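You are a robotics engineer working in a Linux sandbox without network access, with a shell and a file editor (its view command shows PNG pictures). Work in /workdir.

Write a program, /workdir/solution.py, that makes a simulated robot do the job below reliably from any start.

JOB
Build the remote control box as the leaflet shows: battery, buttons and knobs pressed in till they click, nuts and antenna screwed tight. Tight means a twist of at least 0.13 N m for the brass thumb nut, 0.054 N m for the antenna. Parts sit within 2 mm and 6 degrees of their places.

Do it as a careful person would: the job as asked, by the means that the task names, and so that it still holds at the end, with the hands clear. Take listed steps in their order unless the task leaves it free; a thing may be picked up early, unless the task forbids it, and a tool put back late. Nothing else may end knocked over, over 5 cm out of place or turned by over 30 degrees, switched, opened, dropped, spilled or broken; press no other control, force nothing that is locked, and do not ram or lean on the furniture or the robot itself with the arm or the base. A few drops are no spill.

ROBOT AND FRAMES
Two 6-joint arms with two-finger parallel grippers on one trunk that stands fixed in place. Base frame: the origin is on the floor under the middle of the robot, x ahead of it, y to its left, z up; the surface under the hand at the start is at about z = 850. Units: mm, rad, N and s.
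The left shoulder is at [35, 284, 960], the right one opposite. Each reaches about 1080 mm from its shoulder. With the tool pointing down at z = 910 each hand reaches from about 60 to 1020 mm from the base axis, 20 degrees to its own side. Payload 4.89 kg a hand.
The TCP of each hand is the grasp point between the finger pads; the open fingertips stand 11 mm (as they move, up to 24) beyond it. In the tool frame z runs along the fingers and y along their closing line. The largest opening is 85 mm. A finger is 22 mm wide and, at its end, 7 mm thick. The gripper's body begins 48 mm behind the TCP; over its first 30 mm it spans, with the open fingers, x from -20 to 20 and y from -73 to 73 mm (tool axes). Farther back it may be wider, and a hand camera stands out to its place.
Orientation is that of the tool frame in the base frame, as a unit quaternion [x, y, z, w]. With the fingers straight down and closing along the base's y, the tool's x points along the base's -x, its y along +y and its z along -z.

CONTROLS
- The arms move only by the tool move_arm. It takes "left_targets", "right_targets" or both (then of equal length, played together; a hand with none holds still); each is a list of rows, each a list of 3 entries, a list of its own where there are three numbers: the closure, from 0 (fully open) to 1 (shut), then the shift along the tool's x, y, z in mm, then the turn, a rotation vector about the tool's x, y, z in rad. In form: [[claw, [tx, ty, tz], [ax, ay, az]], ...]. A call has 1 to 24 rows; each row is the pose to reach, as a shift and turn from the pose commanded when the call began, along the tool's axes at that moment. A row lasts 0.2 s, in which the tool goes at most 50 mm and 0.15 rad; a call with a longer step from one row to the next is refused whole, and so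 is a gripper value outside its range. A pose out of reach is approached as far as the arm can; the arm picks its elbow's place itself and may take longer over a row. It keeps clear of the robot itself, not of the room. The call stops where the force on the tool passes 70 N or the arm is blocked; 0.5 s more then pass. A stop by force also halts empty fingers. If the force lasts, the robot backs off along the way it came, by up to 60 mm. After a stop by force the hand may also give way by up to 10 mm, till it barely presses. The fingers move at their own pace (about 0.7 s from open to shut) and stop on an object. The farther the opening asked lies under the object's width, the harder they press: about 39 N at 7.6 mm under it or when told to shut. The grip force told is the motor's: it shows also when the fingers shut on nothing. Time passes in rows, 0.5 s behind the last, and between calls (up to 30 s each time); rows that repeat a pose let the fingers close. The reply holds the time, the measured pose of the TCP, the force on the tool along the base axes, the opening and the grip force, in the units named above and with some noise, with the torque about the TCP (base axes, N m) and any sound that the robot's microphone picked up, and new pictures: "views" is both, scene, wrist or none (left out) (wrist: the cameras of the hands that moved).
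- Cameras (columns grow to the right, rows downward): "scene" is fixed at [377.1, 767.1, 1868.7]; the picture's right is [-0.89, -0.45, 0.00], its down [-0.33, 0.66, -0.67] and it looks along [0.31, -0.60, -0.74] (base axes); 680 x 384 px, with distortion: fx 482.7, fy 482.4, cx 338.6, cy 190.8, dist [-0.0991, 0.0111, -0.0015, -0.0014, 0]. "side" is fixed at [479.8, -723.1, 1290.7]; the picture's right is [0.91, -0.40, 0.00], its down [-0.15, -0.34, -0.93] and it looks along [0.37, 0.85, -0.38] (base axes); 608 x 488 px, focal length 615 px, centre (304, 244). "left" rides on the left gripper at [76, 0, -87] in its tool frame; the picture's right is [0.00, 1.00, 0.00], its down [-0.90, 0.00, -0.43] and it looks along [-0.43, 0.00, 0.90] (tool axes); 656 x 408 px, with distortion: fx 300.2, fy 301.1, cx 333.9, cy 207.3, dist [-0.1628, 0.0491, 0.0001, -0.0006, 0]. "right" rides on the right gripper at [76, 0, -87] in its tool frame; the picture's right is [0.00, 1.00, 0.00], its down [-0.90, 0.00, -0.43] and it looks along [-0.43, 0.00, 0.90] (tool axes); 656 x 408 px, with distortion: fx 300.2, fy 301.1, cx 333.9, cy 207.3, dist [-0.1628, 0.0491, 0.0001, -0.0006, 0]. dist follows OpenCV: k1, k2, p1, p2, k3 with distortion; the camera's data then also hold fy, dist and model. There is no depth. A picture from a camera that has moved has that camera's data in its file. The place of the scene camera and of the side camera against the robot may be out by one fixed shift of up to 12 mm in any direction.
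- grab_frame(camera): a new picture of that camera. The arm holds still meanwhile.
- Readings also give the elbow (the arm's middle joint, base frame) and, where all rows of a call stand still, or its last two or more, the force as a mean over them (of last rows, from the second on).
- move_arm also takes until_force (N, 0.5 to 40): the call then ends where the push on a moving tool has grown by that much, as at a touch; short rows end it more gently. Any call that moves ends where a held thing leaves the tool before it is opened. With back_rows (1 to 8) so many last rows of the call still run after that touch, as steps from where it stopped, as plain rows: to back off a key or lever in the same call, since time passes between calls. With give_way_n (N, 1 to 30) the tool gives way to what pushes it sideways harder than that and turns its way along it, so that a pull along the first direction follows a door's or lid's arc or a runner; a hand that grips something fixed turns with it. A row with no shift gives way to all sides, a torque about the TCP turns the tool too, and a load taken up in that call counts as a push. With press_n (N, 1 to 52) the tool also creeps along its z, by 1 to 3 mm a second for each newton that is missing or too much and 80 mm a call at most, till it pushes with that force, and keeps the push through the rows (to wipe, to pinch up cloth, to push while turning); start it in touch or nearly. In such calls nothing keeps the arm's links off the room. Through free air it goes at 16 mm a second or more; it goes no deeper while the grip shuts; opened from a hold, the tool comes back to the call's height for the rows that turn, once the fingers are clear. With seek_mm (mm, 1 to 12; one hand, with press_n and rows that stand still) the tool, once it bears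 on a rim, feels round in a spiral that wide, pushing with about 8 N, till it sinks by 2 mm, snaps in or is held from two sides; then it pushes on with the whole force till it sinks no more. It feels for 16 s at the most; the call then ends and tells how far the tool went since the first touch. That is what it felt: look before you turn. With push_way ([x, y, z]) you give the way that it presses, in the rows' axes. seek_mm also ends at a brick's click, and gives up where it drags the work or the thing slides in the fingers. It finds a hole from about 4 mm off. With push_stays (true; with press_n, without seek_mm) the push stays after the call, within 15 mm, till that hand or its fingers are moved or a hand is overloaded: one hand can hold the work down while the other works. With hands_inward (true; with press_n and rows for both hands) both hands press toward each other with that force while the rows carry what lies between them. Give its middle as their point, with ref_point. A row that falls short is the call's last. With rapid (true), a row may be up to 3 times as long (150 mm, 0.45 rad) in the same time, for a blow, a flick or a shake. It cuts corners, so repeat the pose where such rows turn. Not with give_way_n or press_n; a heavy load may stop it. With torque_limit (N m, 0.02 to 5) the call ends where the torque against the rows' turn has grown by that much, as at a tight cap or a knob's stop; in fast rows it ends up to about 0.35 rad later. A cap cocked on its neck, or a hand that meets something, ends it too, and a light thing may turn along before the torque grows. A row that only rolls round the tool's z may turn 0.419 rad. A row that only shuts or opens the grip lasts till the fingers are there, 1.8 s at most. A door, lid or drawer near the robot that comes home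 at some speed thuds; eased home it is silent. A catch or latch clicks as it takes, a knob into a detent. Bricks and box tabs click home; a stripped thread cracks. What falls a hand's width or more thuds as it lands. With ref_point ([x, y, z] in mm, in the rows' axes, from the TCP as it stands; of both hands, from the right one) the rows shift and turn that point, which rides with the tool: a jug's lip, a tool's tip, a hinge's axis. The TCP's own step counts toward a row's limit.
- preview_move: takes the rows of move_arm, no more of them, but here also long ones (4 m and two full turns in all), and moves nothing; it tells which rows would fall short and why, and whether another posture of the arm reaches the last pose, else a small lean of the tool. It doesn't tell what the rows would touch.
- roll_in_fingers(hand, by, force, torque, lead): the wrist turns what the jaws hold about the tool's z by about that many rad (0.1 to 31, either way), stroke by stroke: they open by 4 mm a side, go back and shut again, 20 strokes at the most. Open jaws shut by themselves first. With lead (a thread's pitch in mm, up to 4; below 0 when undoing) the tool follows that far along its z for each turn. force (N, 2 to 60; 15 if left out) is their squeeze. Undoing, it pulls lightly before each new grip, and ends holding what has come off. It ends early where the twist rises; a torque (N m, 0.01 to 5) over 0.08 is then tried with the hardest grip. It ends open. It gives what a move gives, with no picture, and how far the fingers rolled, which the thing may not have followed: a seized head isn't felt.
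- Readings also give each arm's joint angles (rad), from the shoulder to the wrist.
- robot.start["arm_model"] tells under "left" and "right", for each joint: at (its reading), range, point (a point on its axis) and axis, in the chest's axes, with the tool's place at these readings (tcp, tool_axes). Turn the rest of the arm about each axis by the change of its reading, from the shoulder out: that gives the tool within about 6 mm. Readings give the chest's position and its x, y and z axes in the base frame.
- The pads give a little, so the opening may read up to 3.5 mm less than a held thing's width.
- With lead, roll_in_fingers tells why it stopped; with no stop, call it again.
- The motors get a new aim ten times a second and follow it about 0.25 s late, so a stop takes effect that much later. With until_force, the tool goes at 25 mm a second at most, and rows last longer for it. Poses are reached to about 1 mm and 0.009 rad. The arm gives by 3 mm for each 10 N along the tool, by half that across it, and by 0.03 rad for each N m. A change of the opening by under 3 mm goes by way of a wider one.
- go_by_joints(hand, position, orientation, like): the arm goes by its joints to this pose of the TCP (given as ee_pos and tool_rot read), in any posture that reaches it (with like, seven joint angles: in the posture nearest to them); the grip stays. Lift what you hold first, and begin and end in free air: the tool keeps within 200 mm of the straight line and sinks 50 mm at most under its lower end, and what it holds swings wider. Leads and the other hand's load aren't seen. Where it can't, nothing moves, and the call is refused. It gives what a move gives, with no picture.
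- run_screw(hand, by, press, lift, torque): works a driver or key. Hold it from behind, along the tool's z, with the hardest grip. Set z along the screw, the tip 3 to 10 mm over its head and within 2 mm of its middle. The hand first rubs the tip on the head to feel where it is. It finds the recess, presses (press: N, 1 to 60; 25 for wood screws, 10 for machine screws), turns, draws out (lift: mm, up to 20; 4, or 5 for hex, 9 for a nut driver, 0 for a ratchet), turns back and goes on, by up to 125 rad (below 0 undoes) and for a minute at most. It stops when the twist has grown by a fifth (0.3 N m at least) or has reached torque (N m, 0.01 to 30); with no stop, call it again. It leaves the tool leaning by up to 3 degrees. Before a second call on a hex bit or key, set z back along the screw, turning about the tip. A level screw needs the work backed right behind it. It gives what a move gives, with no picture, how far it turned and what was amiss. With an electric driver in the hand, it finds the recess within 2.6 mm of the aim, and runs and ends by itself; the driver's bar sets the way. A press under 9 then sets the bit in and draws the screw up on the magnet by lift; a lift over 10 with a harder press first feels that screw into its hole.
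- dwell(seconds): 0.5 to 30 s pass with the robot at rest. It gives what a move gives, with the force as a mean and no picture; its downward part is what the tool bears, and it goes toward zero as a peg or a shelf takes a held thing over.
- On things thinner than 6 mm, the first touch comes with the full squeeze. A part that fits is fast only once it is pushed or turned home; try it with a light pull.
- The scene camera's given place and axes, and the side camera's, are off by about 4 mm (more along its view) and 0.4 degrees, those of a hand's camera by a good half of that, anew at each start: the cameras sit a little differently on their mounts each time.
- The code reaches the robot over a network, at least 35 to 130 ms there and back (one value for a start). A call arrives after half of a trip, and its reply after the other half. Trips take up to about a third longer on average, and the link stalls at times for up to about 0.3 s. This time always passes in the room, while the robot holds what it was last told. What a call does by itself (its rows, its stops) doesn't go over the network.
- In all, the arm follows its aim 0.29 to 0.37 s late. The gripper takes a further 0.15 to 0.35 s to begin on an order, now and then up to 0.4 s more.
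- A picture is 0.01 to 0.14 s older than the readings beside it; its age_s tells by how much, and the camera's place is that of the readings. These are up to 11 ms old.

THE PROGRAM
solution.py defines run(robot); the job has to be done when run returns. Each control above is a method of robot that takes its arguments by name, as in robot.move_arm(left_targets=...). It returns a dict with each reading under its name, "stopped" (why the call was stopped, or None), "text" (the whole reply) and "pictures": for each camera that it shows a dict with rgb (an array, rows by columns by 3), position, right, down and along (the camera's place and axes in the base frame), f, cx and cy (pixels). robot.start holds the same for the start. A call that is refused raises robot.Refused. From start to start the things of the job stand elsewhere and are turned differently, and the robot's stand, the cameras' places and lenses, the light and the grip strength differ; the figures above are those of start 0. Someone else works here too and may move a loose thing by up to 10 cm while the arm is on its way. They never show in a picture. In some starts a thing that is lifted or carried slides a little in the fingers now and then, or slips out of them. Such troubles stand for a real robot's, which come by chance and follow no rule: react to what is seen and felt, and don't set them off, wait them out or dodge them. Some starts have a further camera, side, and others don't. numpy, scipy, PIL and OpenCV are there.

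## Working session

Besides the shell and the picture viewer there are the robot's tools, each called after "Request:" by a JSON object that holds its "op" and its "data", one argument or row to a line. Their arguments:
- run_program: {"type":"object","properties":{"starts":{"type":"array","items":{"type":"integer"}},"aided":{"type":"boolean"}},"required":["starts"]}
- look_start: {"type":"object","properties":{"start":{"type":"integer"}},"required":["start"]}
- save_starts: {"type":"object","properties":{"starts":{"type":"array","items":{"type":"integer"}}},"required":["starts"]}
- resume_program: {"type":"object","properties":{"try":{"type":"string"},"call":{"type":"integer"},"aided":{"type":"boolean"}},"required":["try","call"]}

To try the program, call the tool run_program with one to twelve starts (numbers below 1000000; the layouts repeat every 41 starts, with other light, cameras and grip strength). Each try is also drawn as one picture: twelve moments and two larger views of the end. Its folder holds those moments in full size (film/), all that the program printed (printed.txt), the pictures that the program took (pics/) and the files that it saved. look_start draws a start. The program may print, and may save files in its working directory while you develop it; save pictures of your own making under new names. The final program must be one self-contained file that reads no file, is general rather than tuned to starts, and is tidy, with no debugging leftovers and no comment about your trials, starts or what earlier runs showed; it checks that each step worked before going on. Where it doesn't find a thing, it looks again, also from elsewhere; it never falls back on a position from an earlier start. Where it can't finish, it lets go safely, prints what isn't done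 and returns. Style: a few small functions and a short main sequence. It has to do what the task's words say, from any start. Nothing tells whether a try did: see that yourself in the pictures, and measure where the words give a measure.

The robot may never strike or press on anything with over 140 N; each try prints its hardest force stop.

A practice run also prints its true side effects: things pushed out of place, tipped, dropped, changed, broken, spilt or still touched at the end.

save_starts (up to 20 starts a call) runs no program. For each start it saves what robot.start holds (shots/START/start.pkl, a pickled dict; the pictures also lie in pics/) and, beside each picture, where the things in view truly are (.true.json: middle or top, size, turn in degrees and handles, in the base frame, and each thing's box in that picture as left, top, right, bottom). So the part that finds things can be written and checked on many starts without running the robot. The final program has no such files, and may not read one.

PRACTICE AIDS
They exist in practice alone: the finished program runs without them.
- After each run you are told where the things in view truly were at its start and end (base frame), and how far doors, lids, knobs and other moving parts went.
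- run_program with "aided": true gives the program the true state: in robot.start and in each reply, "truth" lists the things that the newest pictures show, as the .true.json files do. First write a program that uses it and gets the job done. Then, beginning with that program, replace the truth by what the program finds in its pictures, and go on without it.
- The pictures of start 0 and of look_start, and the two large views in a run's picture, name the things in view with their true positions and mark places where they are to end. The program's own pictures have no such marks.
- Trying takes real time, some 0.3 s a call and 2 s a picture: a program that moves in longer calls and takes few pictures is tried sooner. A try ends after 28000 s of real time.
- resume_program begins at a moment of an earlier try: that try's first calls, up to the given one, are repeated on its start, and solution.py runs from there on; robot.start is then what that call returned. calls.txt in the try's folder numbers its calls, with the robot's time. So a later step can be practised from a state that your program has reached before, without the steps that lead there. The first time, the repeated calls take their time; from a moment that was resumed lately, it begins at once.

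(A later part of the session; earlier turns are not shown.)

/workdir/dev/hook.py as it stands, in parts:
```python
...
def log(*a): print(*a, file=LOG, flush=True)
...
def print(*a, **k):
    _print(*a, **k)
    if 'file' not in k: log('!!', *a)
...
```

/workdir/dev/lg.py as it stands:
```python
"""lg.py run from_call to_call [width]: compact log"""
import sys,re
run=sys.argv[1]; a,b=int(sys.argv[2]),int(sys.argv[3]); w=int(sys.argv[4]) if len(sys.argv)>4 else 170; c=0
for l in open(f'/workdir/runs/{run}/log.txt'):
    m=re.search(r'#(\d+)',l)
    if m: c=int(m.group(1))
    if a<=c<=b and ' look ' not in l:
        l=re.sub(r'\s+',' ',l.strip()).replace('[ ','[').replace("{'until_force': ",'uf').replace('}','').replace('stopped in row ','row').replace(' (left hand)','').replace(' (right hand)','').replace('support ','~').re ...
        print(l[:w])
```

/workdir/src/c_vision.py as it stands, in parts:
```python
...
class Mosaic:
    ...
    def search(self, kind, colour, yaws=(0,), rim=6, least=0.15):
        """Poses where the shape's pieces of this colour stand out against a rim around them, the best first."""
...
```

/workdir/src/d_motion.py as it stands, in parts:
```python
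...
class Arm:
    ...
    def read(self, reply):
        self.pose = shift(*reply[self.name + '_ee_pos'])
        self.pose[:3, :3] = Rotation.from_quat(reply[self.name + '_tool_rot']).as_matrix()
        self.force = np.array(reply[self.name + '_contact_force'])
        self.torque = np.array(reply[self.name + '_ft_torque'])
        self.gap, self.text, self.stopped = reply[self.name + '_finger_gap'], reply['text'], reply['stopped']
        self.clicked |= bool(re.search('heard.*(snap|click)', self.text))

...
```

```bash
cd /workdir && python3 dev/lg.py 020_start20 24 106 190
```

```text
< survey +12s cpu 24.9 panel [-234.2 -31.9 25.5] T1 (err [0.3 -0.3 -1. ] tt0); red button [153.2 65. 9. ] T0 (err [1.7 -1.2 -0.3] tt0); battery [353.4 182.3 0. ] T0 (err [-1.8 -0.3 -0.4] tt0
< find_things +59s cpu 41.6
> install #24 t59 battery (40, -7.8, 12)
> look_closely #24 t59
#25 t86 r 7r c0.00 p [339.5 184.8 952.5] T0.2 Y153 f [-0.1 -0.5 -0.5] tz -0.01 g85.4 0.0
#27 t90 r 14r c0.00 p [338.6 185.4 951.9] T0.1 Y53 f [0.1 0.7 -0.5] tz 0.0 g85.4 0.1
< look_closely +31s cpu 11.7 battery [352.2 183.1 0. ] T0 (err [-0.3 0. -0.4] tt0) up 1.00 print 1.40
> next_move #28 t90 (40, -7.8, 12)
< next_move +0s cpu 0.4 right cost 15 direct True T5/5 opening 40
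> pick #28 t90
#29 t106 r 15r c0.53 p [355.3 183. 918.8] T4.9 Y-56 f [-0.7 0.2 0. ] tz -0.03 g39.7 0.1
#30 t107 r 1r c0.53 p [355.4 183.1 918.7] T4.9 Y-56 f [-0.5 -0.5 0.5] tz -0.01 g39.7 0.1
~pick battery [352.2 182.9 0. ] T0 (err [-0.5 0.1 -0.4] tt0) 0.53
#32 t109 r 6r c0.53 uf6 p [355.8 182.3 892. ] T4.9 Y-56 f [0.5 0. 0. ] tz 0.01 g39.6 0.1
#33 t110 r 3r c0.53 uf6 p [355.2 182. 884.3] T4.9 Y-56 f [-0.2 -0.6 1. ] tz 0.0 g40.1 0.1
#34 t111 r 1r c1.00 p [355.3 182.1 884.2] T4.9 Y-56 f [0.2 -0.8 -0.5] tz 0.01 g26.4 38.5
< pick +22s cpu 0.8
#35 t113 r 1r c1.00 p [355.9 181.3 899.8] T4.8 Y-56 f [-0.2 0.5 -0.3] tz 0.03 g26.4 38.1
#36 t117 r 23r c1.00 p [175.2 43.6 932.4] T4.7 Y-48 f [0.2 -0.4 0. ] tz -0.02 g0.0 31.4 row17: the held thing left the tool
!! trouble: a part slipped out of the right hand
> recover #36 t117
#37 t119 r 1r c0.93 p [175.7 43.8 932.8] T4.6 Y-48 f [-0.6 -0.1 -0.6] tz 0.0 g6.0 0.1
#38 t120 r 2r c0.93 p [176.4 44.7 983. ] T4.8 Y-48 f [-0.3 0.1 0.7] tz -0.01 g6.0 0.1
< recover +3s cpu 0.0
> install #38 t120 battery (40, -7.8, 12)
> measure_box #38 t120 (-45, 45)
#39 t124 r 17r c0.93 p [32.9 -4.5 1005.2] T15.1 Y79 f [0. 1.1 0.1] tz -0.04 g6.0 0.1
#41 t127 r 12r c0.93 p [34.1 -5.5 1006.1] T15.1 Y167 f [-0.5 -0.7 -1. ] tz 0.01 g6.0 0.0
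~measure_box case [0.1 -0.2 -0. ] T0 (err [0.8 0.7 0. ] tt0) 0.71
< measure_box +8s cpu 1.7
> survey #42 t127 battery
#43 t131 r 7r c0.93 p [50.9 9.8 1053.2] T14.9 Y122 f [0. -0.5 0.3] tz 0.03 g6.0 0.0
#45 t133 r 5r c0.93 p [199.6 -30.2 1061.3] T0.2 Y123 f [0.4 0.1 0.4] tz -0.03 g6.0 0.1
#47 t135 r 6r c0.93 p [382.2 -31.9 1060.4] T0.2 Y119 f [0.6 0.8 -0.5] tz -0.02 g6.0 0.1
#49 t137 r 6r c0.93 p [350.2 160.5 1060.6] T0.3 Y104 f [-0.1 -0.2 0.1] tz -0.01 g6.0 0.0
< survey +10s cpu 9.5 panel [-234.2 -31.8 25.5] T1 (err [0.3 -0.3 -1. ] tt0); green button [203.6 52.7 9. ] T0 (err [1.8 -0.7 -0.3] tt0); blue button [175.6 -41.6 9. ] T0 (err [1.6 0.1 -0.3]
> look_closely #50 t137
#51 t148 r 6r c0.93 p [237. 75.8 958.7] T0.2 Y114 f [0.2 0.1 0.6] tz -0.02 g6.0 0.1
#53 t152 r 15r c0.93 p [237.8 76.8 959.9] T0.2 Y-136 f [0.6 0.2 0.6] tz 0.0 g6.0 0.1
#55 t158 r 24r c0.93 p [237.6 76.5 960.4] T0.3 Y28 f [0.3 0.4 -0.2] tz 0.0 g6.0 0.3
#56 t160 r 4r c0.93 p [237.5 76.7 960.2] T0.1 Y4 f [0.5 -0.6 -0.3] tz 0.01 g6.0 0.0
< look_closely +23s cpu 13.8 battery [251.9 75.2 9. ] T0 (err [-0.1 -0.7 -0.4] tt0) up 1.00 print 1.28
> next_move #57 t160 (40, -7.8, 12)
< next_move +0s cpu 0.5 left cost 17 direct True T0/0 opening 40
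> pick #57 t160
#58 t178 r 18r c0.93 p [867.2 127.4 1121. ] T0.3 Y90 f [0.3 -0.4 -0.2] tz -0.03 g6.0 0.1
#59 t185 l 24r c0.53 p [205.5 -91.3 969.7] T0.3 Y-34 f [-0.7 -1.2 0.3] tz 0.01 g40.1 0.0
#60 t187 l 6r c0.53 p [256.9 74. 933.5] T0.3 Y-52 f [0.1 0.7 -0.2] tz 0.05 g40.1 0.0
#61 t189 l 1r c0.53 p [257. 75.4 933.8] T0.3 Y-52 f [-0.1 1.3 -1.2] tz -0.01 g40.1 0.1
~pick battery [252. 74.7 9. ] T0 (err [-0.5 -0.4 -0.4] tt0) 0.61
#63 t191 l 6r c0.53 uf6 p [255.9 75. 905.6] T0.3 Y-52 f [0.2 0.1 -0.1] tz -0.03 g40.1 0.1
#64 t192 l 3r c0.53 uf6 p [256. 75. 897.7] T0.3 Y-52 f [0.4 -0.2 0.4] tz 0.03 g40.1 0.1
#65 t194 l 1r c1.00 p [256. 74.7 900.4] T0.2 Y-52 f [-0.8 0.8 5.6] tz 0.03 g0.0 28.8
!! trouble: the fingers did not get the battery
> recover #65 t194
#66 t196 l 1r c0.93 p [256.1 74.8 900.8] T0.3 Y-52 f [-0.1 -0.1 0.5] tz -0.04 g6.2 0.0
#67 t197 l 2r c0.93 p [255.5 75.2 947.8] T0.3 Y-52 f [0.6 0.6 0.1] tz 0.0 g6.2 0.0
< recover +3s cpu 0.0
> install #67 t197 battery (40, -7.8, 12)
> measure_box #67 t197 (-45, 45)
#68 t203 l 24r c0.93 p [46.3 -651. 1102.3] T0.4 Y71 f [1.2 -0.2 0.3] tz 0.01 g6.2 0.1
#69 t205 l 5r c0.93 p [23.5 -725.4 1118.7] T0.2 Y90 f [-0.6 0.3 0.1] tz 0.03 g6.2 0.1
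#70 t210 r 23r c0.93 p [34.3 -6.5 1004.9] T14.9 Y167 f [0.3 -0.2 -0.5] tz 0.02 g6.0 0.0
#72 t213 r 12r c0.93 p [33.2 -6.4 1005. ] T15.0 Y79 f [-0.9 -0.5 0.2] tz 0.02 g6.0 0.1
~measure_box case [-0.2 0.3 0. ] T0 (err [1.2 0.6 0. ] tt0) 0.71
< measure_box +16s cpu 1.8
> look_closely #73 t213
#74 t217 r 7r c0.93 p [238.3 78. 961.8] T0.1 Y114 f [0.4 0.8 0.2] tz 0.0 g6.0 0.0
#76 t221 r 15r c0.93 p [237.3 76.3 960.1] T0.1 Y4 f [-0.4 0.1 0.2] tz 0.04 g6.0 0.1
#78 t227 r 24r c0.93 p [237.1 76.6 960.7] T0.2 Y-160 f [0.7 0.1 -0.9] tz -0.02 g6.0 0.1
#79 t228 r 4r c0.93 p [237.1 76.7 960.7] T0.1 Y-136 f [0.4 0.5 0.6] tz 0.04 g6.0 0.1
< look_closely +15s cpu 18.6 battery [253.1 81.4 9. ] T0 (err [-0.4 -1. -0.4] tt0) up 1.00 print 1.31
> next_move #80 t228 (40, -7.8, 12)
< next_move +0s cpu 0.5 right cost 17 direct True T5/5 opening 40
> pick #80 t228
#81 t251 r 13r c0.53 p [251.1 82.4 928.8] T5.1 Y130 f [-0.6 0.5 1. ] tz 0.02 g40.0 0.0
#82 t252 r 1r c0.53 p [251.2 82.3 928.7] T5.1 Y130 f [0.5 -0.2 -0.5] tz -0.01 g40.0 0.0
~pick battery [253.2 81.5 9. ] T0 (err [-0.4 -1. -0.4] tt0) 0.63
#84 t254 r 6r c0.53 uf6 p [251. 80.8 901.9] T5.1 Y130 f [-0.6 0.3 0.7] tz 0.01 g40.0 0.1
#85 t255 r 3r c0.53 uf6 p [251.1 81.1 894.3] T5.1 Y130 f [-0.2 0.5 -0.7] tz 0.01 g40.0 0.0
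#86 t256 r 1r c1.00 p [251.1 81.3 894.4] T5.1 Y130 f [0.1 -0.4 0.1] tz 0.03 g26.5 39.2
< pick +28s cpu 0.8
#87 t258 r 1r c1.00 p [250.2 80.4 908.6] T5.1 Y130 f [0.1 -0.8 0.1] tz 0.0 g26.5 38.5
#88 t261 r 14r c1.00 p [37.1 -7.7 912. ] T5.1 Y134 f [0.1 -0.4 -0.6] tz 0.01 g26.5 38.9
> insert #88 t261 (40, -7.8, 12)
> line_up #88 t261 (40, -7.8, 12)
~line_up battery [37.5 -7.5 25.8] T4 (err [0.6 0. -0.8] tt0) 0.58
~line_up case [0.1 0.3 -0.2] T0 (err [1.3 0.4 -0.2] tt0) 0.72
< line_up +0s cpu 0.2 move [0.31 0.59 -14.7 ] box [848.35 100.39 850. ] held at [5.1 0. 35.1]
#90 t263 r 1r c1.00 p [36.6 -8. 908.6] T0.7 Y135 f [0.5 0. -0.1] tz 0.01 g26.5 39.0
#91 t265 r 6r c1.00 uf8 p [44. -9.1 903.3] T0.6 Y135 f [2.3 0.8 2.6] tz 0.0 g26.5 38.6 row6: TOUCH
#92 t282 r 2r c1.00 {'press_n': 10, 'seek_mm': 3 p [42.2 -9.9 902.4] T1.2 Y136 f [1.6 -3.8 4.2] tz -0.09 g26.5 38.9 right hand out of reach, approached as far as the arm can: row 2 (row 2: t
#93 t285 r 7r c1.00 uf16 p [46.2 -9.9 900.8] T1.4 Y135 f [2.5 0.5 3.4] tz -0.07 g26.5 38.8 row7: TOUCH
#94 t286 r 1r c0.62 p [47.2 -10.1 900.4] T1.6 Y135 f [0.2 0.4 0.1] tz 0.03 g32.3 0.1
#95 t287 r 1r c0.62 p [65.3 -14.1 921.7] T1.6 Y135 f [-1.1 -0.2 -0.6] tz -0.01 g32.3 0.1
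< insert +26s cpu 0.3
> press_home #95 t287 battery (40, -7.8, 12)
#96 t289 r 1r c1.00 p [65.2 -14. 921.8] T1.6 Y135 f [-0.5 -0.3 -0.3] tz -0.02 g0.0 28.2
#97 t290 r 3r c1.00 p [33.5 -7.4 922.9] T9.8 Y135 f [0.5 -0.4 -0.3] tz 0.02 g0.0 28.1
#98 t294 r 15r c1.00 uf15 p [33.1 -7.2 908. ] T9.8 Y135 f [0.3 0.7 1.5] tz -0.03 g0.0 29.2 row15: TOUCH
#99 t295 r 1r c1.00 p [33.6 -7.5 922.3] T9.8 Y135 f [0.1 -0.6 0.2] tz 0.01 g0.0 28.2
#100 t299 r 17r c1.00 uf25 p [33.5 -7.4 908.2] T10.3 Y135 f [0.1 -0.5 2.8] tz -0.01 g0.0 28.9 row17: TOUCH
#101 t300 r 1r c1.00 p [34.5 -8.1 921.8] T10.0 Y135 f [-0.4 -0.5 0.3] tz 0.01 g0.0 28.4
#102 t305 r 21r c1.00 uf40 p [33.3 -7.6 908.2] T10.5 Y135 f [-0.9 -0.3 3.5] tz 0.0 g0.0 29.1 row21: TOUCH
#103 t306 r 1r c1.00 p [34. -8.4 922.1] T10.1 Y135 f [0. 1. -0.3] tz -0.01 g0.0 28.1
!! trouble: the battery did not click home
> recover #103 t306
#104 t308 r 1r c0.93 p [34. -8.4 922.1] T10.1 Y135 f [0.7 0.2 0.4] tz 0.01 g6.0 0.0
#105 t309 r 2r c0.93 p [33.8 -8.4 972.2] T10.1 Y135 f [-0.5 0.4 -0.7] tz 0.03 g6.0 0.0
< recover +3s cpu 0.0
!! GIVING UP ('battery', (40, -7.8, 12))
> install #105 t309 panel (0, 0, 58)
> measure_box #105 t309 (-45, 45)
#106 t314 r 23r c0.93 p [867.5 128.8 1122. ] T0.2 Y90 f [-1.1 -0.4 0.8] tz 0.01 g6.0 0.0
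```

```bash
cd /workdir && python3 dev/lg.py 020_start46 410 422 170; echo ...; python3 dev/lg.py 020_start46 445 456 170; echo ...; python3 dev/lg.py 020_start46 474 484 170; echo; echo == 20;  python3 dev/lg.py 020_start20 398 410 170; echo ...;  python3 dev/lg.py 020_start20 436 450 170; echo ...; python3 dev/lg.py 020_start20 470 490 170
```

```text
~line_up knob [31.1 -32.8 80.2] T0 (err [0.2 1.1 0.1] tt0) 0.48
~line_up closed case [0.8 -0.5 0.1] T0 0.45
< line_up +0s cpu 1.2 move [-0.52 -0.83 -18.91] box [844.45 28.82 850. ] held at [-5.8 0. 30.4]
#411 t1050 r 1r c1.00 p [25.2 -30.7 957.3] T0.0 Y-50 f [1. 0. 1.8] tz 0.02 g19.8 42.2
#412 t1052 r 6r c1.00 uf8 p [24.7 -30.5 957. ] T0.1 Y-50 f [0. -0.5 1.8] tz 0.0 g19.8 43.0 row6: TOUCH
#413 t1053 r 1r c1.00 p [24.7 -30.3 962.8] T0.1 Y-50 f [0.6 0.3 -0.1] tz 0.02 g19.8 42.6
> line_up #413 t1053 (30, -32, 61)
~line_up knob [33.6 -31.9 78.3] T0 (err [-2.8 -0.7 -4.8] tt1) 0.57
~line_up closed case [-0.3 0.3 -0.3] T0 0.45
< line_up +0s cpu 1.2 move [2.97 2.1 -17.47] box [844.84 28.79 850. ] held at [-5.8 0. 34.5]
#415 t1056 r 1r c1.00 p [21. -30.3 960.1] T0.1 Y-50 f [-0.7 0.5 0.2] tz 0.0 g19.8 42.7
#416 t1058 r 6r c1.00 uf8 p [20.2 -29.8 956.4] T0.1 Y-50 f [1.4 1.2 7.5] tz 0.01 g19.8 42.5
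#417 t1060 r 9r c1.00 uf16 p [18.5 -31.4 947.2] T0.5 Y-50 f [4.9 6.3 12.8] tz -0.04 g19.8 42.7
#418 t1062 r 1r c0.69 p [18.2 -31.4 947.2] T0.5 Y-50 f [-0.4 -0.7 0.1] tz 0.04 g25.9 0.0
#419 t1064 r 1r c0.69 p [21.9 -29.3 963. ] T0.4 Y-50 f [-0.1 -0.4 0. ] tz 0.0 g25.9 0.0
< insert +16s cpu 2.5
> press_home #419 t1064 knob (30, -32, 61)
#420 t1065 r 1r c1.00 p [21.9 -29.3 962.9] T0.2 Y-50 f [0.4 1. 0. ] tz 0.0 g0.0 34.6
#421 t1066 r 3r c1.00 p [30.5 -30.9 969.1] T0.2 Y-50 f [-0.2 -0.2 -0.4] tz 0.0 g0.0 34.6
#422 t1070 r 15r c1.00 uf15 p [29.4 -32.7 950.3] T0.5 Y-50 f [-3.2 -0.1 13.2] tz 0.0 g0.0 34.2
...
#446 t1148 r 24r c0.93 p [43. -17.5 1007.3] T0.3 Y35 f [0.9 -0.4 -0.5] tz -0.01 g6.4 0.0
#447 t1149 r 4r c0.93 p [42.6 -17.6 1007.2] T0.3 Y10 f [-0.2 0.7 -0.6] tz -0.03 g6.4 0.1
< look_closely +38s cpu 13.2 knob [42.7 -18.6 58. ] T0 (err [0.2 0.2 -0.1] tt0) up 1.00
> next_move #448 t1149 (30, -32, 61)
< next_move +0s cpu 1.2 right cost 12 direct True T0/0 opening 34
> pick #448 t1149
#449 t1169 r 20r c0.60 p [37.4 -21.4 972.2] T0.2 Y164 f [0. -0.8 0.2] tz 0.01 g34.1 0.1
#450 t1170 r 1r c0.60 p [37.3 -21.5 972.2] T0.2 Y164 f [0.4 -0.3 1. ] tz 0.02 g34.1 0.0
~pick knob [42.7 -18.5 58. ] T0 (err [0.2 0.2 -0.1] tt0) 0.52
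#452 t1172 r 6r c0.60 uf6 p [37.3 -21.6 946.2] T0.2 Y164 f [1.3 0.7 0. ] tz 0.0 g34.1 0.1
#453 t1173 r 3r c0.60 uf6 p [37.3 -20.4 943.5] T0.1 Y164 f [-0.2 0. 0.8] tz 0.01 g34.1 0.0 row3: TOUCH
!! trouble: the fingers met something on the way to the knob
> recover #453 t1173
#454 t1175 r 1r c0.53 p [37.6 -21.4 943.6] T0.1 Y164 f [1.3 0.1 0. ] tz 0.03 g40.1 0.0
#455 t1176 r 2r c0.53 p [38. -21.1 996.5] T0.1 Y164 f [0.2 0.2 0.4] tz -0.01 g40.1 0.1
< recover +3s cpu 0.0
!! GIVING UP ('knob', (30, -32, 61))
> install #455 t1176 knob (72, -32, 61)
> measure_box #455 t1176 (-45, 45)
#456 t1178 r 3r c0.53 p [21.5 -5.9 1010.4] T9.8 Y164 f [0.3 -0.2 0.3] tz 0.01 g40.1 0.0
...
#474 t1230 r 1r c1.00 p [36.8 -19.1 958.9] T0.3 Y165 f [-0.3 -0.3 0.6] tz 0.02 g19.6 42.6
#475 t1236 r 24r c1.00 p [72.9 -30.5 963.2] T0.1 Y-25 f [0.3 0.3 0. ] tz 0.02 g19.6 42.8
#476 t1238 r 4r c1.00 p [77.8 -33.1 960.7] T0.1 Y-49 f [0.4 0.1 -0.4] tz -0.02 g19.6 43.1
> insert #476 t1238 (72, -32, 61)
> line_up #476 t1238 (72, -32, 61)
~line_up knob [71. -33.3 80. ] T0 (err [-0.1 1.3 -0.1] tt0) 0.64
~line_up closed case [-0.1 -0.4 -0.4] T0 0.54
< line_up +0s cpu 0.7 move [0.11 -0.89 -18.64] box [845.25 28.91 850. ] held at [5.7 0. 30.7]
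#478 t1240 r 1r c1.00 p [78. -31.6 956.6] T0.1 Y-49 f [0.1 -0.9 -0.7] tz -0.02 g19.6 42.9
#479 t1242 r 6r c1.00 uf8 p [78.3 -31.8 951.3] T0.2 Y-49 f [-0.3 -0.7 5.8] tz 0.0 g19.6 42.8
#480 t1244 r 9r c1.00 uf16 p [78.7 -31.5 951.3] T0.4 Y-49 f [-0.1 0.7 1.3] tz -0.01 g19.6 43.3 row9: TOUCH
#481 t1246 r 1r c0.69 p [79.7 -30.6 951. ] T0.0 Y-49 f [2.1 -1.1 1.3] tz 0.01 g26.3 1.3
#482 t1247 r 1r c0.69 p [80.1 -30.9 970.3] T0.1 Y-49 f [-0.7 -0.1 -0.2] tz -0.03 g26.3 0.0
< insert +9s cpu 0.7
> press_home #482 t1247 knob (72, -32, 61)
#483 t1249 r 1r c1.00 p [80. -30.7 970.3] T0.1 Y-49 f [-0.5 0. -0.1] tz 0.01 g0.3 31.5
#484 t1250 r 2r c1.00 p [73.4 -31.7 968.6] T0.1 Y-50 f [-0.2 -0.5 -0.1] tz 0.0 g0.3 32.1

== 20
#398 t1061 r 1r c1.00 p [250.3 144.3 891.5] T15.0 Y121 f [-0.5 -0.9 -0.3] tz -0.01 g19.9 39.6
#399 t1066 r 17r c1.00 p [59.5 -0.5 956.3] T15.0 Y115 f [0.1 0. -0.5] tz 0.0 g19.4 38.4
> insert #399 t1066 (51, 6, 61)
> line_up #399 t1066 (51, 6, 61)
~line_up knob [50.4 1.9 79.5] T0 (err [12.9 6.4 7.4] tt16) 0.08
~line_up closed case [0.2 1.4 0.6] T0 0.69
< line_up +0s cpu 1.0 move [1.7 -0.93 -20.07] box [848.25 100.13 850. ] held at [-3.1 0. 28.6]
#401 t1068 r 1r c1.00 p [59.6 1. 952.1] T14.9 Y115 f [-2.1 0.1 1.8] tz -0.01 g19.4 38.9
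#402 t1070 r 6r c1.00 uf8 p [59.9 1.9 944.8] T14.8 Y115 f [-1.1 -1.3 2.6] tz 0.0 g19.4 38.6
#403 t1072 r 9r c1.00 uf16 p [58.9 2.2 943.5] T15.3 Y115 f [-0.5 0.4 1.7] tz -0.01 g19.4 38.5 row9: TOUCH
#404 t1074 r 1r c0.69 p [60.6 1.9 942.6] T15.0 Y115 f [-0.4 -0.3 0.1] tz 0.01 g26.6 0.1
#405 t1075 r 1r c0.69 p [59.7 1. 967.2] T15.0 Y115 f [-0.5 0.4 0.2] tz 0.03 g26.6 0.1
< insert +9s cpu 1.0
> press_home #405 t1075 knob (51, 6, 61)
#406 t1076 r 1r c1.00 p [59.7 1.1 967.3] T15.0 Y115 f [-0.4 -0.5 0.1] tz -0.04 g0.1 32.0
#407 t1077 r 2r c1.00 p [45.3 8.6 970.3] T9.9 Y115 f [0.7 -0.2 -0.1] tz 0.0 g0.1 31.3
#408 t1081 r 15r c1.00 uf15 p [45.5 7.4 946.2] T9.9 Y115 f [-1.9 0.7 7.3] tz 0.02 g0.1 29.4
#409 t1082 r 1r c1.00 p [45.7 8.9 969. ] T9.9 Y115 f [0.3 0.2 0.1] tz -0.03 g0.1 31.0
#410 t1086 r 17r c1.00 uf25 p [45.8 6.7 945.9] T10.1 Y115 f [-1.3 -0.8 14.7] tz -0.01 g0.1 28.8
...
~line_up knob [51.1 6.8 78.9] T0 (err [0.6 1.1 -0.2] tt0) 0.5
~line_up closed case [0.4 0.2 -0.5] T0 0.53
< line_up +0s cpu 1.1 move [0.05 0.4 -18.97] box [848.32 100.31 850. ] held at [-1.7 0. 30.1]
#437 t1149 r 1r c1.00 p [51.9 6.8 956.5] T5.1 Y-31 f [0.7 0.3 0.9] tz 0.0 g20.0 38.7
#438 t1151 r 6r c1.00 uf8 p [52.2 6.3 956.5] T5.1 Y-31 f [1.1 0.4 1.6] tz 0.01 g20.0 38.9 row6: TOUCH
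#439 t1152 r 1r c1.00 p [52.1 6.1 961.5] T5.1 Y-31 f [1. 0.8 1.4] tz -0.01 g20.0 38.8
> line_up #439 t1152 (51, 6, 61)
~line_up knob [53.8 7.2 77.5] T0 (err [-0.2 -2.4 -4.6] tt0) 0.59
~line_up closed case [-0.2 0. -0.2] T0 0.51
< line_up +0s cpu 1.0 move [1.23 2.89 -17.37] box [848.47 100.38 850. ] held at [-2. -0. 34.]
#441 t1154 r 1r c1.00 p [49.6 4.1 958.3] T5.1 Y-31 f [0.4 0.3 1.3] tz 0.03 g20.0 39.0
#442 t1156 r 6r c1.00 uf8 p [49.1 4. 956. ] T5.1 Y-31 f [-0.4 0. 2.1] tz 0.03 g20.0 38.7 row6: TOUCH
#443 t1164 r 2r c1.00 {'press_n': 10, 'seek_mm': 4 p [46.7 3.6 950.8] T5.1 Y-31 f [0. 0.4 0.3] tz 0.02 g20.0 38.7 the right tool went since the first touch: [1.3, 1.7, -4
#444 t1166 r 8r c1.00 uf16 p [45.8 3. 949.7] T5.1 Y-31 f [-0.3 0.2 1.4] tz 0.0 g19.8 38.5 row8: TOUCH
#445 t1168 r 1r c0.69 p [45.2 3.8 949.6] T5.1 Y-31 f [0.3 0.4 0.3] tz -0.01 g25.5 0.1
#446 t1169 r 1r c0.69 p [48.8 2.9 967.1] T5.1 Y-31 f [0.1 -0.2 0. ] tz -0.04 g25.5 0.1
< insert +21s cpu 2.2
> press_home #446 t1169 knob (51, 6, 61)
#447 t1170 r 1r c1.00 p [48.9 2.8 967.1] T5.1 Y-31 f [0.3 -1. -1.7] tz 0.0 g0.3 31.9
#448 t1171 r 2r c1.00 p [44.1 4.2 970.3] T9.9 Y-30 f [-0.2 -0.2 0.4] tz 0.04 g0.3 31.3
#449 t1175 r 15r c1.00 uf15 p [44.6 5.8 949.8] T10.2 Y-30 f [1.1 -1.6 10.8] tz -0.01 g0.3 29.0
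#450 t1176 r 1r c1.00 p [44.6 5. 970.8] T9.9 Y-30 f [-0.6 -0.1 0.1] tz 0.0 g0.3 31.2
...
~pick knob [387.3 -68.6 -0. ] T0 (err [0.9 0.6 -0.1] tt0) 0.73
#471 t1226 r 6r c0.60 uf6 p [388.9 -68.6 888.3] T5.0 Y-34 f [0.2 0.4 0.1] tz 0.0 g33.9 0.1
#472 t1228 r 3r c0.60 uf6 p [389.1 -69. 879.1] T5.0 Y-34 f [0.6 0.2 0.9] tz 0.01 g33.9 0.0
#473 t1229 r 1r c1.00 p [389.1 -69. 879.1] T5.0 Y-34 f [-1.1 0.4 -0.3] tz -0.02 g19.3 39.1
< pick +9s cpu 0.5
#474 t1230 r 1r c1.00 p [389. -68.5 893.8] T5.0 Y-34 f [-0.1 0.4 -0.1] tz 0.01 g19.3 38.7
#475 t1235 r 20r c1.00 p [52.2 5.9 960.2] T5.3 Y-31 f [0. 0.5 -0.6] tz 0.01 g19.3 38.5
> insert #475 t1235 (51, 6, 61)
> line_up #475 t1235 (51, 6, 61)
~line_up knob [50.6 5.5 81.1] T0 (err [0.7 0.5 0. ] tt0) 0.53
~line_up closed case [0.3 0.3 -0.6] T0 0.51
< line_up +0s cpu 0.6 move [0.13 -0.18 -20.12] box [848.11 100.36 850. ] held at [-0.9 0. 29.1]
#477 t1236 r 1r c1.00 p [51.9 5.4 954.4] T5.1 Y-31 f [0. -0.2 -0.3] tz -0.01 g19.3 39.2
#478 t1238 r 6r c1.00 uf8 p [51.6 6.9 953. ] T5.2 Y-31 f [-0.6 -0.8 0.7] tz -0.01 g19.3 38.4 row6: TOUCH
#479 t1256 r 2r c1.00 {'press_n': 10, 'seek_mm': 3 p [48.9 4.1 949.7] T4.9 Y-29 f [-0.5 -1.9 7.3] tz 0.01 g19.3 38.7 the right tool went since the first touch: [0.2, 3.8,
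#480 t1257 r 1r c1.00 p [51.1 5.6 954.5] T5.2 Y-32 f [1.3 1.2 -0.6] tz 0.04 g19.3 38.5
> line_up #480 t1257 (51, 6, 61)
~line_up knob [49.6 5.4 75.4] T0 (err [0.3 0.9 -0.7] tt1) 0.6
~line_up closed case [0.2 -0.4 -0.2] T0 0.52
< line_up +0s cpu 1.0 move [-0.89 -1.08 -14.4 ] box [847.67 100.55 850. ] held at [-0.9 0. 29.1]
#482 t1259 r 1r c1.00 p [53. 6.3 954.4] T5.2 Y-32 f [-0.4 1.2 -0.3] tz -0.01 g19.3 38.9
#483 t1261 r 6r c1.00 uf8 p [52.3 6.1 949.4] T5.2 Y-32 f [0.6 -0.3 3.1] tz 0.02 g19.3 38.4
#484 t1263 r 9r c1.00 uf16 p [52.6 6.1 949.3] T5.5 Y-32 f [-0.2 0.9 2.9] tz 0.0 g19.3 39.1 row9: TOUCH
#485 t1265 r 1r c0.69 p [52.6 6.2 948.9] T5.0 Y-32 f [-0.3 0.9 1.9] tz 0.0 g27.0 0.7
#486 t1266 r 1r c0.69 p [53.1 6.7 969.9] T5.0 Y-32 f [-0.4 0.3 0. ] tz 0.0 g26.4 0.0
< insert +31s cpu 1.7
> press_home #486 t1266 knob (51, 6, 61)
#487 t1267 r 1r c1.00 p [53. 6.7 969.7] T5.0 Y-32 f [-0.8 0.8 -0.2] tz 0.01 g0.0 31.0
#488 t1268 r 2r c1.00 p [46.1 4.4 968.9] T10.0 Y-30 f [-0.3 -1. -0.2] tz 0.0 g0.0 31.3
#489 t1272 r 15r c1.00 uf15 p [45.6 4.9 952.7] T10.0 Y-30 f [0.2 0.4 1.2] tz -0.01 g0.0 29.1 heard: snap | row15: TOUCH
#490 t1273 r 1r c1.00 p [45.4 4.7 969.5] T10.0 Y-30 f [-0.9 -0.3 0.4] tz -0.01 g0.0 31.6
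< press_home +8s cpu 0.2
< install +84s cpu 13.2
> install #490 t1273 knob (30, -32, 61)
> survey #490 t1273 knob
```

```bash
cd /workdir/dev && cat show.py && python3 show.py a 020_start20:400 020_start20:436 020_start20:440 020_start46:334 020_start46:410 020_start46:414
```

```text
"""show.py out run:call[:x,y,z] ...  crops of views"""
from lib import *
import sys
ims=[]
for a in sys.argv[2:]:
    p=a.split(':'); get,d=runviews(p[0]); calls=[v['call'] for v in d['views']]; c=min(calls,key=lambda k:abs(k-int(p[1]))); v=get(c)
    im=(255*(v.raw/255.)**0.7).astype(np.uint8)
    if len(p)>2:
        if ',' in p[2]: pt=np.array(eval(p[2]),float)
        else: pt=np.array([t for t in v.meta['truth'] if p[2] in t['name']][int(p[3]) if len(p)>3 else 0]['centre'])
        u=v.project(pt[None])[0]; k=3; im=cv2.getRectSubPix(cv2.resize(im,None,fx=k,fy=k,interpolation=cv2.INTER_CUBIC),(500,400),tuple(map(float,u*k)))
    else: im=cv2.resize(im,(643,400))
    cv2.putText(im,f'{p[0][4:]} {c}',(5,15),0,0.5,(255,255,0),1); ims.append(im)
w=max(i.shape[1] for i in ims); ims=[np.pad(i,((0,0),(0,w-i.shape[1]),(0,0))) for i in ims]; n=3 if len(ims)>4 else 2
while len(ims)%n: ims.append(0*ims[0])
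cv2.imwrite(f'/workdir/v/{sys.argv[1]}.png',np.vstack([np.hstack(ims[i:i+n]) for i in range(0,len(ims),n)])[:,:,::-1])
```

View /workdir/v/a.png

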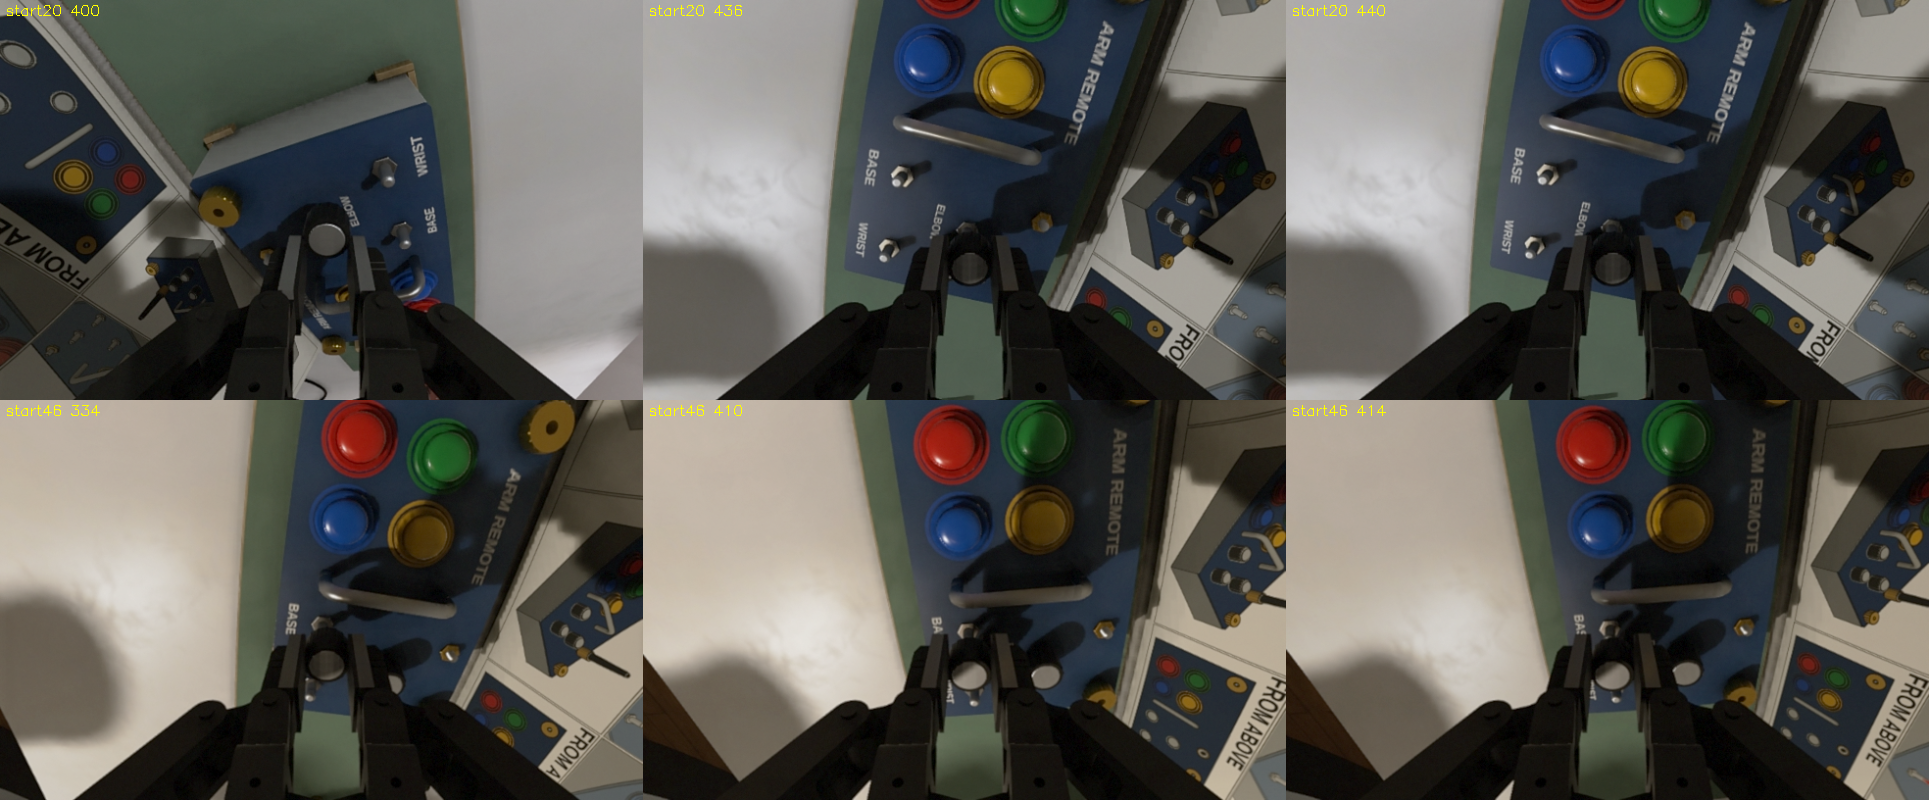

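```bash
cd /workdir && ls runs/020_start46; sed -n 408,416p runs/020_start46/calls.txt | cut -c1-400; grep -n '#412 \|#337 \|#453 ' runs/020_start46/log.txt; grep '#443 \|#479 ' runs/020_start20/log.txt; grep -h -o 'the force on the tool changed by as much[^|]*' runs/00[2-9]*/*.txt | head -3
```

```text
calls.txt
dev.pkl
film
film.png
log.txt
pics
printed.txt
solution.py
408 1044.8 s move_arm
409 1047.9 s move_arm
410 1048.0 s grab_frame
411 1050.3 s move_arm
412 1052.1 s move_arm
413 1053.1 s move_arm
414 1053.2 s grab_frame
415 1055.5 s move_arm
416 1057.6 s move_arm
550:   #337 t836 r 9r c1.00 {'until_force': 16} p [ 30.6 -30.8 950.9] tilt 0.3 yaw -35 f [-0.4 -0.1  0.4] tz 0.02 gap 19.8 43.1 stopped in row 9 (right hand): TOUCH
664:   #412 t1052 r 6r c1.00 {'until_force': 8} p [ 24.7 -30.5 957. ] tilt 0.1 yaw -50 f [ 0.  -0.5  1.8] tz 0.0 gap 19.8 43.0 stopped in row 6 (right hand): TOUCH
726:   #453 t1173 r 3r c0.60 {'until_force': 6} p [ 37.3 -20.4 943.5] tilt 0.1 yaw 164 f [-0.2  0.   0.8] tz 0.01 gap 34.1 0.0 stopped in row 3 (right hand): TOUCH
728:> recover #453 t1173
   #443 t1164 r 2r c1.00 {'press_n': 10, 'seek_mm': 4} p [ 46.7   3.6 950.8] tilt 5.1 yaw -31 f [0.  0.4 0.3] tz 0.02 gap 20.0 38.7 the right tool went since the first touch: [1.3, 1.7, -4.8] | stopped in row 2 (right hand): it sank and bears again, or is held from two sides
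   #479 t1256 r 2r c1.00 {'press_n': 10, 'seek_mm': 3} p [ 48.9   4.1 949.7] tilt 4.9 yaw -29 f [-0.5 -1.9  7.3] tz 0.01 gap 19.3 38.7 the right tool went since the first touch: [0.2, 3.8, -3.1]
the force on the tool changed by as much as was asked; the commanded pose now lies on the row's line, as far along as the tool got
the force on the tool changed by as much as was asked; the commanded pose now lies on the row's line, as far along as the tool got
the force on the tool changed by as much as was asked; the commanded pose now lies on the row's line, as far along as the tool got
```

```bash
cd /workdir && python3 - <<'E'
import re,glob
# per insert of a knob: z after the approach, after the 8 N feel, after the 16 N feel
for f in sorted(glob.glob('runs/0[12][089]_*/log.txt')):
    L=open(f).read().split('\n'); kind=None
    for i,l in enumerate(L):
        m=re.match(r'> install #\d+ t\d+ (\w+)',l)
        if m: kind=m.group(1)
        if kind=='knob' and "'until_force': 8" in l:
            def P(l):
                p=re.search(r'p \[(.*?)\] tilt (\S+).*? f \[(.*?)\]',l); return [float(x) for x in p.group(1).split()],float(p.group(2)),[float(x) for x in p.group(3).split()]
            j=i-1
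            while 'line_up +' not in L[j]: j-=1
            k=j
            while 'support line_up knob' not in L[k]: k-=1
            e=re.search(r'err \[(.*?)\].*\) (\S+)',L[k])
            a,b=P(L[i-1]),P(l); c=P(L[i+1]) if ' p [' in L[i+1] else None
            print(f[5:16],re.search(r'#\d+',l).group(0),'T',a[1],'z',a[0][2],b[0][2],c and c[0][2],'f',a[2][2],b[2][2],c and c[2][2],'TOUCH' if 'TOUCH' in l else '', 'snap' if 'snap' in L[i+1]+l else '', 'seek' if 'seek' in L[i+1] else '',e and ('err',' '.join(e.group(1).split()),e.group(2)))
E
```

```text
018_start0/ #455 T 15.0 z 954.2 947.5 940.5 f -1.0 1.1 8.2  snap  ('err', '0.4 -0.3 -0.5', '0.6')
018_start0/ #473 T 5.2 z 953.9 946.6 940.3 f -0.3 -0.4 10.4  snap  ('err', '0.6 -0.4 -0.1', '0.45')
018_start0/ #491 T 0.3 z 955.7 948.1 940.8 f -0.2 -0.2 8.7  snap  ('err', '0.4 -1.1 -0.', '0.49')
018_start21 #532 T 0.2 z 954.9 947.8 941.8 f -0.6 1.0 12.0  snap  ('err', '0.9 0.2 0.3', '0.51')
018_start21 #550 T 9.8 z 955.5 948.6 940.7 f -0.7 1.1 10.0  snap  ('err', '0.7 0.4 -0.1', '0.64')
018_start27 #502 T 0.1 z 954.9 945.9 938.9 f -0.1 -0.2 11.0  snap  ('err', '0.5 -1. -0.5', '0.65')
018_start27 #520 T 0.2 z 955.2 949.5 939.7 f -0.5 5.2 9.6  snap  ('err', '0.5 0.2 -0.6', '0.57')
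018_start27 #538 T 0.1 z 955.2 946.2 940.1 f -0.6 0.7 10.9  snap  ('err', '0.2 0.2 -0.2', '0.63')
018_start33 #475 T 0.1 z 954.4 951.2 941.1 f 0.4 0.7 0.6 TOUCH snap seek ('err', '-0.4 -0.9 -0.4', '0.6')
018_start4/ #561 T 0.1 z 954.4 952.9 942.5 f 0.7 1.2 1.0 TOUCH snap seek ('err', '-1.7 -0.6 -0.4', '0.68')
019_start0/ #300 T 15.0 z 955.1 947.0 940.6 f 0.1 -0.2 10.8  snap  ('err', '0.2 -0.9 -0.7', '0.61')
019_start0/ #320 T 5.0 z 954.7 946.7 940.4 f 0.2 -0.5 10.5  snap  ('err', '0.9 -0.2 -0.2', '0.49')
019_start0/ #340 T 0.1 z 954.1 947.1 940.4 f -0.4 0.3 10.3  snap  ('err', '0.4 -0.6 -0.3', '0.49')
019_start14 #283 T 0.2 z 954.5 946.4 939.5 f 0.7 -0.3 8.8  snap  ('err', '-1. -0.7 -0.6', '0.65')
019_start14 #301 T 0.2 z 954.8 950.6 949.9 f 0.0 5.0 1.5    ('err', '-0.3 -0.7 -0.1', '0.6')
019_start3/ #369 T 5.0 z 953.9 946.9 939.8 f -0.2 0.8 13.4  snap  ('err', '-1.1 -0.3 0.1', '0.65')
019_start3/ #388 T 0.1 z 955.5 947.1 940.6 f -0.3 0.1 10.4  snap  ('err', '-0.4 0.3 -0.3', '0.51')
019_start3/ #406 T 0.3 z 955.3 950.5 948.7 f 1.1 6.1 2.4    ('err', '-1.2 -0.7 -0.3', '0.48')
019_start33 #260 T 0.1 z 956.0 947.7 940.4 f 0.8 0.4 10.4  snap  ('err', '-0.6 -0.6 -0.6', '0.54')
019_start33 #278 T 0.2 z 954.8 950.5 939.3 f 0.6 5.7 8.7    ('err', '-0.8 -0.7 -0.1', '0.53')
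019_start33 #301 T 0.2 z 954.7 950.4 940.3 f -0.1 7.4 14.0  snap  ('err', '-0.1 -0.5 0.1', '0.51')
019_start38 #308 T 0.1 z 953.9 946.7 940.2 f 0.0 0.7 11.2  snap  ('err', '-0.5 -0.3 -0.4', '0.63')
019_start38 #326 T 0.1 z 954.1 947.2 939.8 f -0.6 -0.4 9.0  snap  ('err', '-0.2 0.3 -0.2', '0.59')
019_start38 #344 T 0.2 z 956.0 947.5 940.5 f 0.7 1.8 10.4  snap  ('err', '-0.7 -0.5 -0.4', '0.64')
019_start4/ #273 T 0.3 z 956.5 949.5 941.3 f -0.2 1.0 7.7  snap  ('err', '-1.5 -0.9 -0.6', '0.63')
019_start4/ #291 T 0.3 z 954.1 950.8 940.7 f 1.0 4.7 11.8  snap  ('err', '-0.4 0. -0.9', '0.54')
019_start8/ #288 T 0.2 z 954.0 946.1 939.3 f 0.0 0.3 9.1  snap  ('err', '-1.3 0. -1.', '0.67')
019_start8/ #306 T 0.3 z 958.7 953.5 953.6 f -0.2 4.7 2.5    ('err', '-1.1 0.5 -0.', '0.64')
019_start8/ #365 T 4.9 z 957.4 953.2 953.0 f -0.5 6.3 1.7    ('err', '-0.3 1.2 0.4', '0.6')
020_start14 #280 T 0.1 z 954.3 947.4 939.8 f 0.3 0.6 9.5  snap  ('err', '-0.5 -0.6 -0.8', '0.65')
020_start14 #299 T 0.1 z 954.4 946.4 939.9 f -0.2 0.7 10.4  snap  ('err', '-1. -0.3 -0.2', '0.59')
020_start20 #402 T 14.9 z 952.1 944.8 943.5 f 1.8 2.6 1.7    ('err', '12.9 6.4 7.4', '0.08')
020_start20 #438 T 5.1 z 956.5 956.5 961.5 f 0.9 1.6 1.4 TOUCH   ('err', '0.6 1.1 -0.2', '0.5')
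020_start20 #442 T 5.1 z 958.3 956.0 950.8 f 1.3 2.1 0.3 TOUCH  seek ('err', '-0.2 -2.4 -4.6', '0.59')
020_start20 #478 T 5.1 z 954.4 953.0 949.7 f -0.3 0.7 7.3 TOUCH  seek ('err', '0.7 0.5 0.', '0.53')
020_start20 #483 T 5.2 z 954.4 949.4 949.3 f -0.3 3.1 2.9    ('err', '0.3 0.9 -0.7', '0.6')
020_start20 #608 T 0.1 z 957.6 952.3 942.3 f 0.6 4.5 10.8  snap  ('err', '0.5 0.7 -0.5', '0.56')
020_start21 #330 T 0.3 z 955.2 946.6 939.8 f -0.4 0.5 11.7  snap  ('err', '0.4 -0.8 -0.6', '0.58')
020_start21 #349 T 10.0 z 957.2 949.3 942.9 f -0.7 -0.4 11.2  snap  ('err', '0.4 -0.8 0.6', '0.45')
020_start21 #368 T 15.1 z 954.2 949.9 937.9 f 0.3 5.7 7.0    ('err', '0.6 -0.4 -0.3', '0.4')
020_start27 #330 T 0.1 z 954.8 946.8 939.9 f -0.2 -0.2 11.3  snap  ('err', '0.4 -0.4 -0.5', '0.64')
020_start27 #348 T 0.1 z 955.3 947.3 940.5 f 0.3 0.9 11.5  snap  ('err', '0.2 0.6 -0.5', '0.55')
020_start27 #366 T 0.2 z 957.0 951.1 937.5 f 0.7 3.2 2.3  snap  ('err', '0.6 0.2 -0.5', '0.58')
020_start4/ #273 T 0.3 z 956.4 950.5 941.3 f 0.0 1.2 9.6  snap  ('err', '-1.3 -0.3 0.1', '0.61')
020_start4/ #291 T 0.1 z 958.3 951.4 943.9 f -0.4 -0.1 9.1  snap  ('err', '-0.5 0.7 -1.2', '0.57')
020_start4/ #332 T 0.2 z 954.9 950.5 940.3 f 0.7 4.9 8.7    ('err', '-1.7 0.6 -0.3', '0.5')
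020_start42 #298 T 15.0 z 954.4 945.8 939.3 f 0.2 0.0 12.7  snap  ('err', '0.5 -0.4 -0.2', '0.57')
020_start42 #316 T 0.4 z 955.3 947.6 940.6 f -1.1 -0.2 12.8  snap  ('err', '0.6 -0.8 -0.8', '0.6')
020_start42 #334 T 0.2 z 955.7 950.3 939.2 f -1.4 5.6 8.5    ('err', '0.1 -0.3 -0.1', '0.47')
020_start46 #317 T 0.0 z 955.0 948.8 941.6 f 0.2 0.2 10.9  snap  ('err', '-0.4 0.7 -0.6', '0.58')
020_start46 #336 T 0.3 z 956.0 950.8 950.9 f 0.1 5.6 0.4    ('err', '-0.7 0.6 -0.5', '0.55')
020_start46 #412 T 0.0 z 957.3 957.0 962.8 f 1.8 1.8 -0.1 TOUCH   ('err', '0.2 1.1 0.1', '0.48')
020_start46 #416 T 0.1 z 960.1 956.4 947.2 f 0.2 7.5 12.8    ('err', '-2.8 -0.7 -4.8', '0.57')
020_start46 #479 T 0.1 z 956.6 951.3 951.3 f -0.7 5.8 1.3    ('err', '-0.1 1.3 -0.1', '0.64')
020_start48 #255 T 0.1 z 954.9 946.6 939.5 f -0.8 0.0 13.3  snap  ('err', '-1.2 0.7 -0.5', '0.62')
020_start48 #274 T 0.1 z 954.9 947.2 939.6 f 0.6 0.8 10.0  snap  ('err', '-1.1 0.1 -1.3', '0.48')
020_start48 #322 T 0.2 z 954.7 950.8 940.4 f 0.7 0.6 0.7 TOUCH snap seek ('err', '-0.8 0.9 -0.3', '0.5')
020_start51 #280 T 0.0 z 954.9 946.3 939.7 f 0.2 -0.5 9.4  snap  ('err', '0.3 0.1 -1.1', '0.6')
020_start51 #298 T 0.1 z 954.6 948.1 939.4 f 0.3 3.3 11.0  snap  ('err', '0.8 -0.3 -1.1', '0.66')
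020_start51 #316 T 0.3 z 954.7 950.8 948.9 f -0.4 7.5 1.3    ('err', '0.1 0.5 -0.1', '0.45')
020_start52 #283 T 0.2 z 955.6 947.8 940.4 f 1.0 0.9 9.4  snap  ('err', '0.3 -1.2 -1.2', '0.64')
020_start52 #302 T 0.1 z 956.7 947.9 942.0 f -1.1 -0.7 9.6  snap  ('err', '0.7 -0.4 -1.1', '0.62')
020_start52 #321 T 0.2 z 955.0 947.7 940.7 f 0.5 -0.1 10.6  snap  ('err', '0.9 -0.9 -0.4', '0.59')
020_start58 #288 T 0.2 z 955.3 947.2 940.0 f 0.3 0.0 9.9  snap  ('err', '-0.6 0. -1.1', '0.63')
020_start58 #307 T 5.0 z 955.2 946.6 940.1 f -0.9 1.2 11.5  snap  ('err', '-1.3 0.8 -0.', '0.55')
020_start58 #325 T 0.3 z 956.0 947.5 941.1 f -0.3 1.0 13.6  snap  ('err', '-0.6 0.7 -1.1', '0.45')
020_start60 #393 T 0.1 z 957.2 951.1 948.3 f 0.8 3.9 1.2    ('err', '0.2 0.7 -0.7', '0.65')
020_start60 #417 T 9.9 z 957.5 953.0 952.8 f -0.7 4.3 3.1    ('err', '0.5 0.9 0.1', '0.63')
020_start60 #440 T 0.1 z 955.0 950.6 942.2 f -0.4 5.3 13.7    ('err', '-0.1 0.8 -0.7', '0.52')
```

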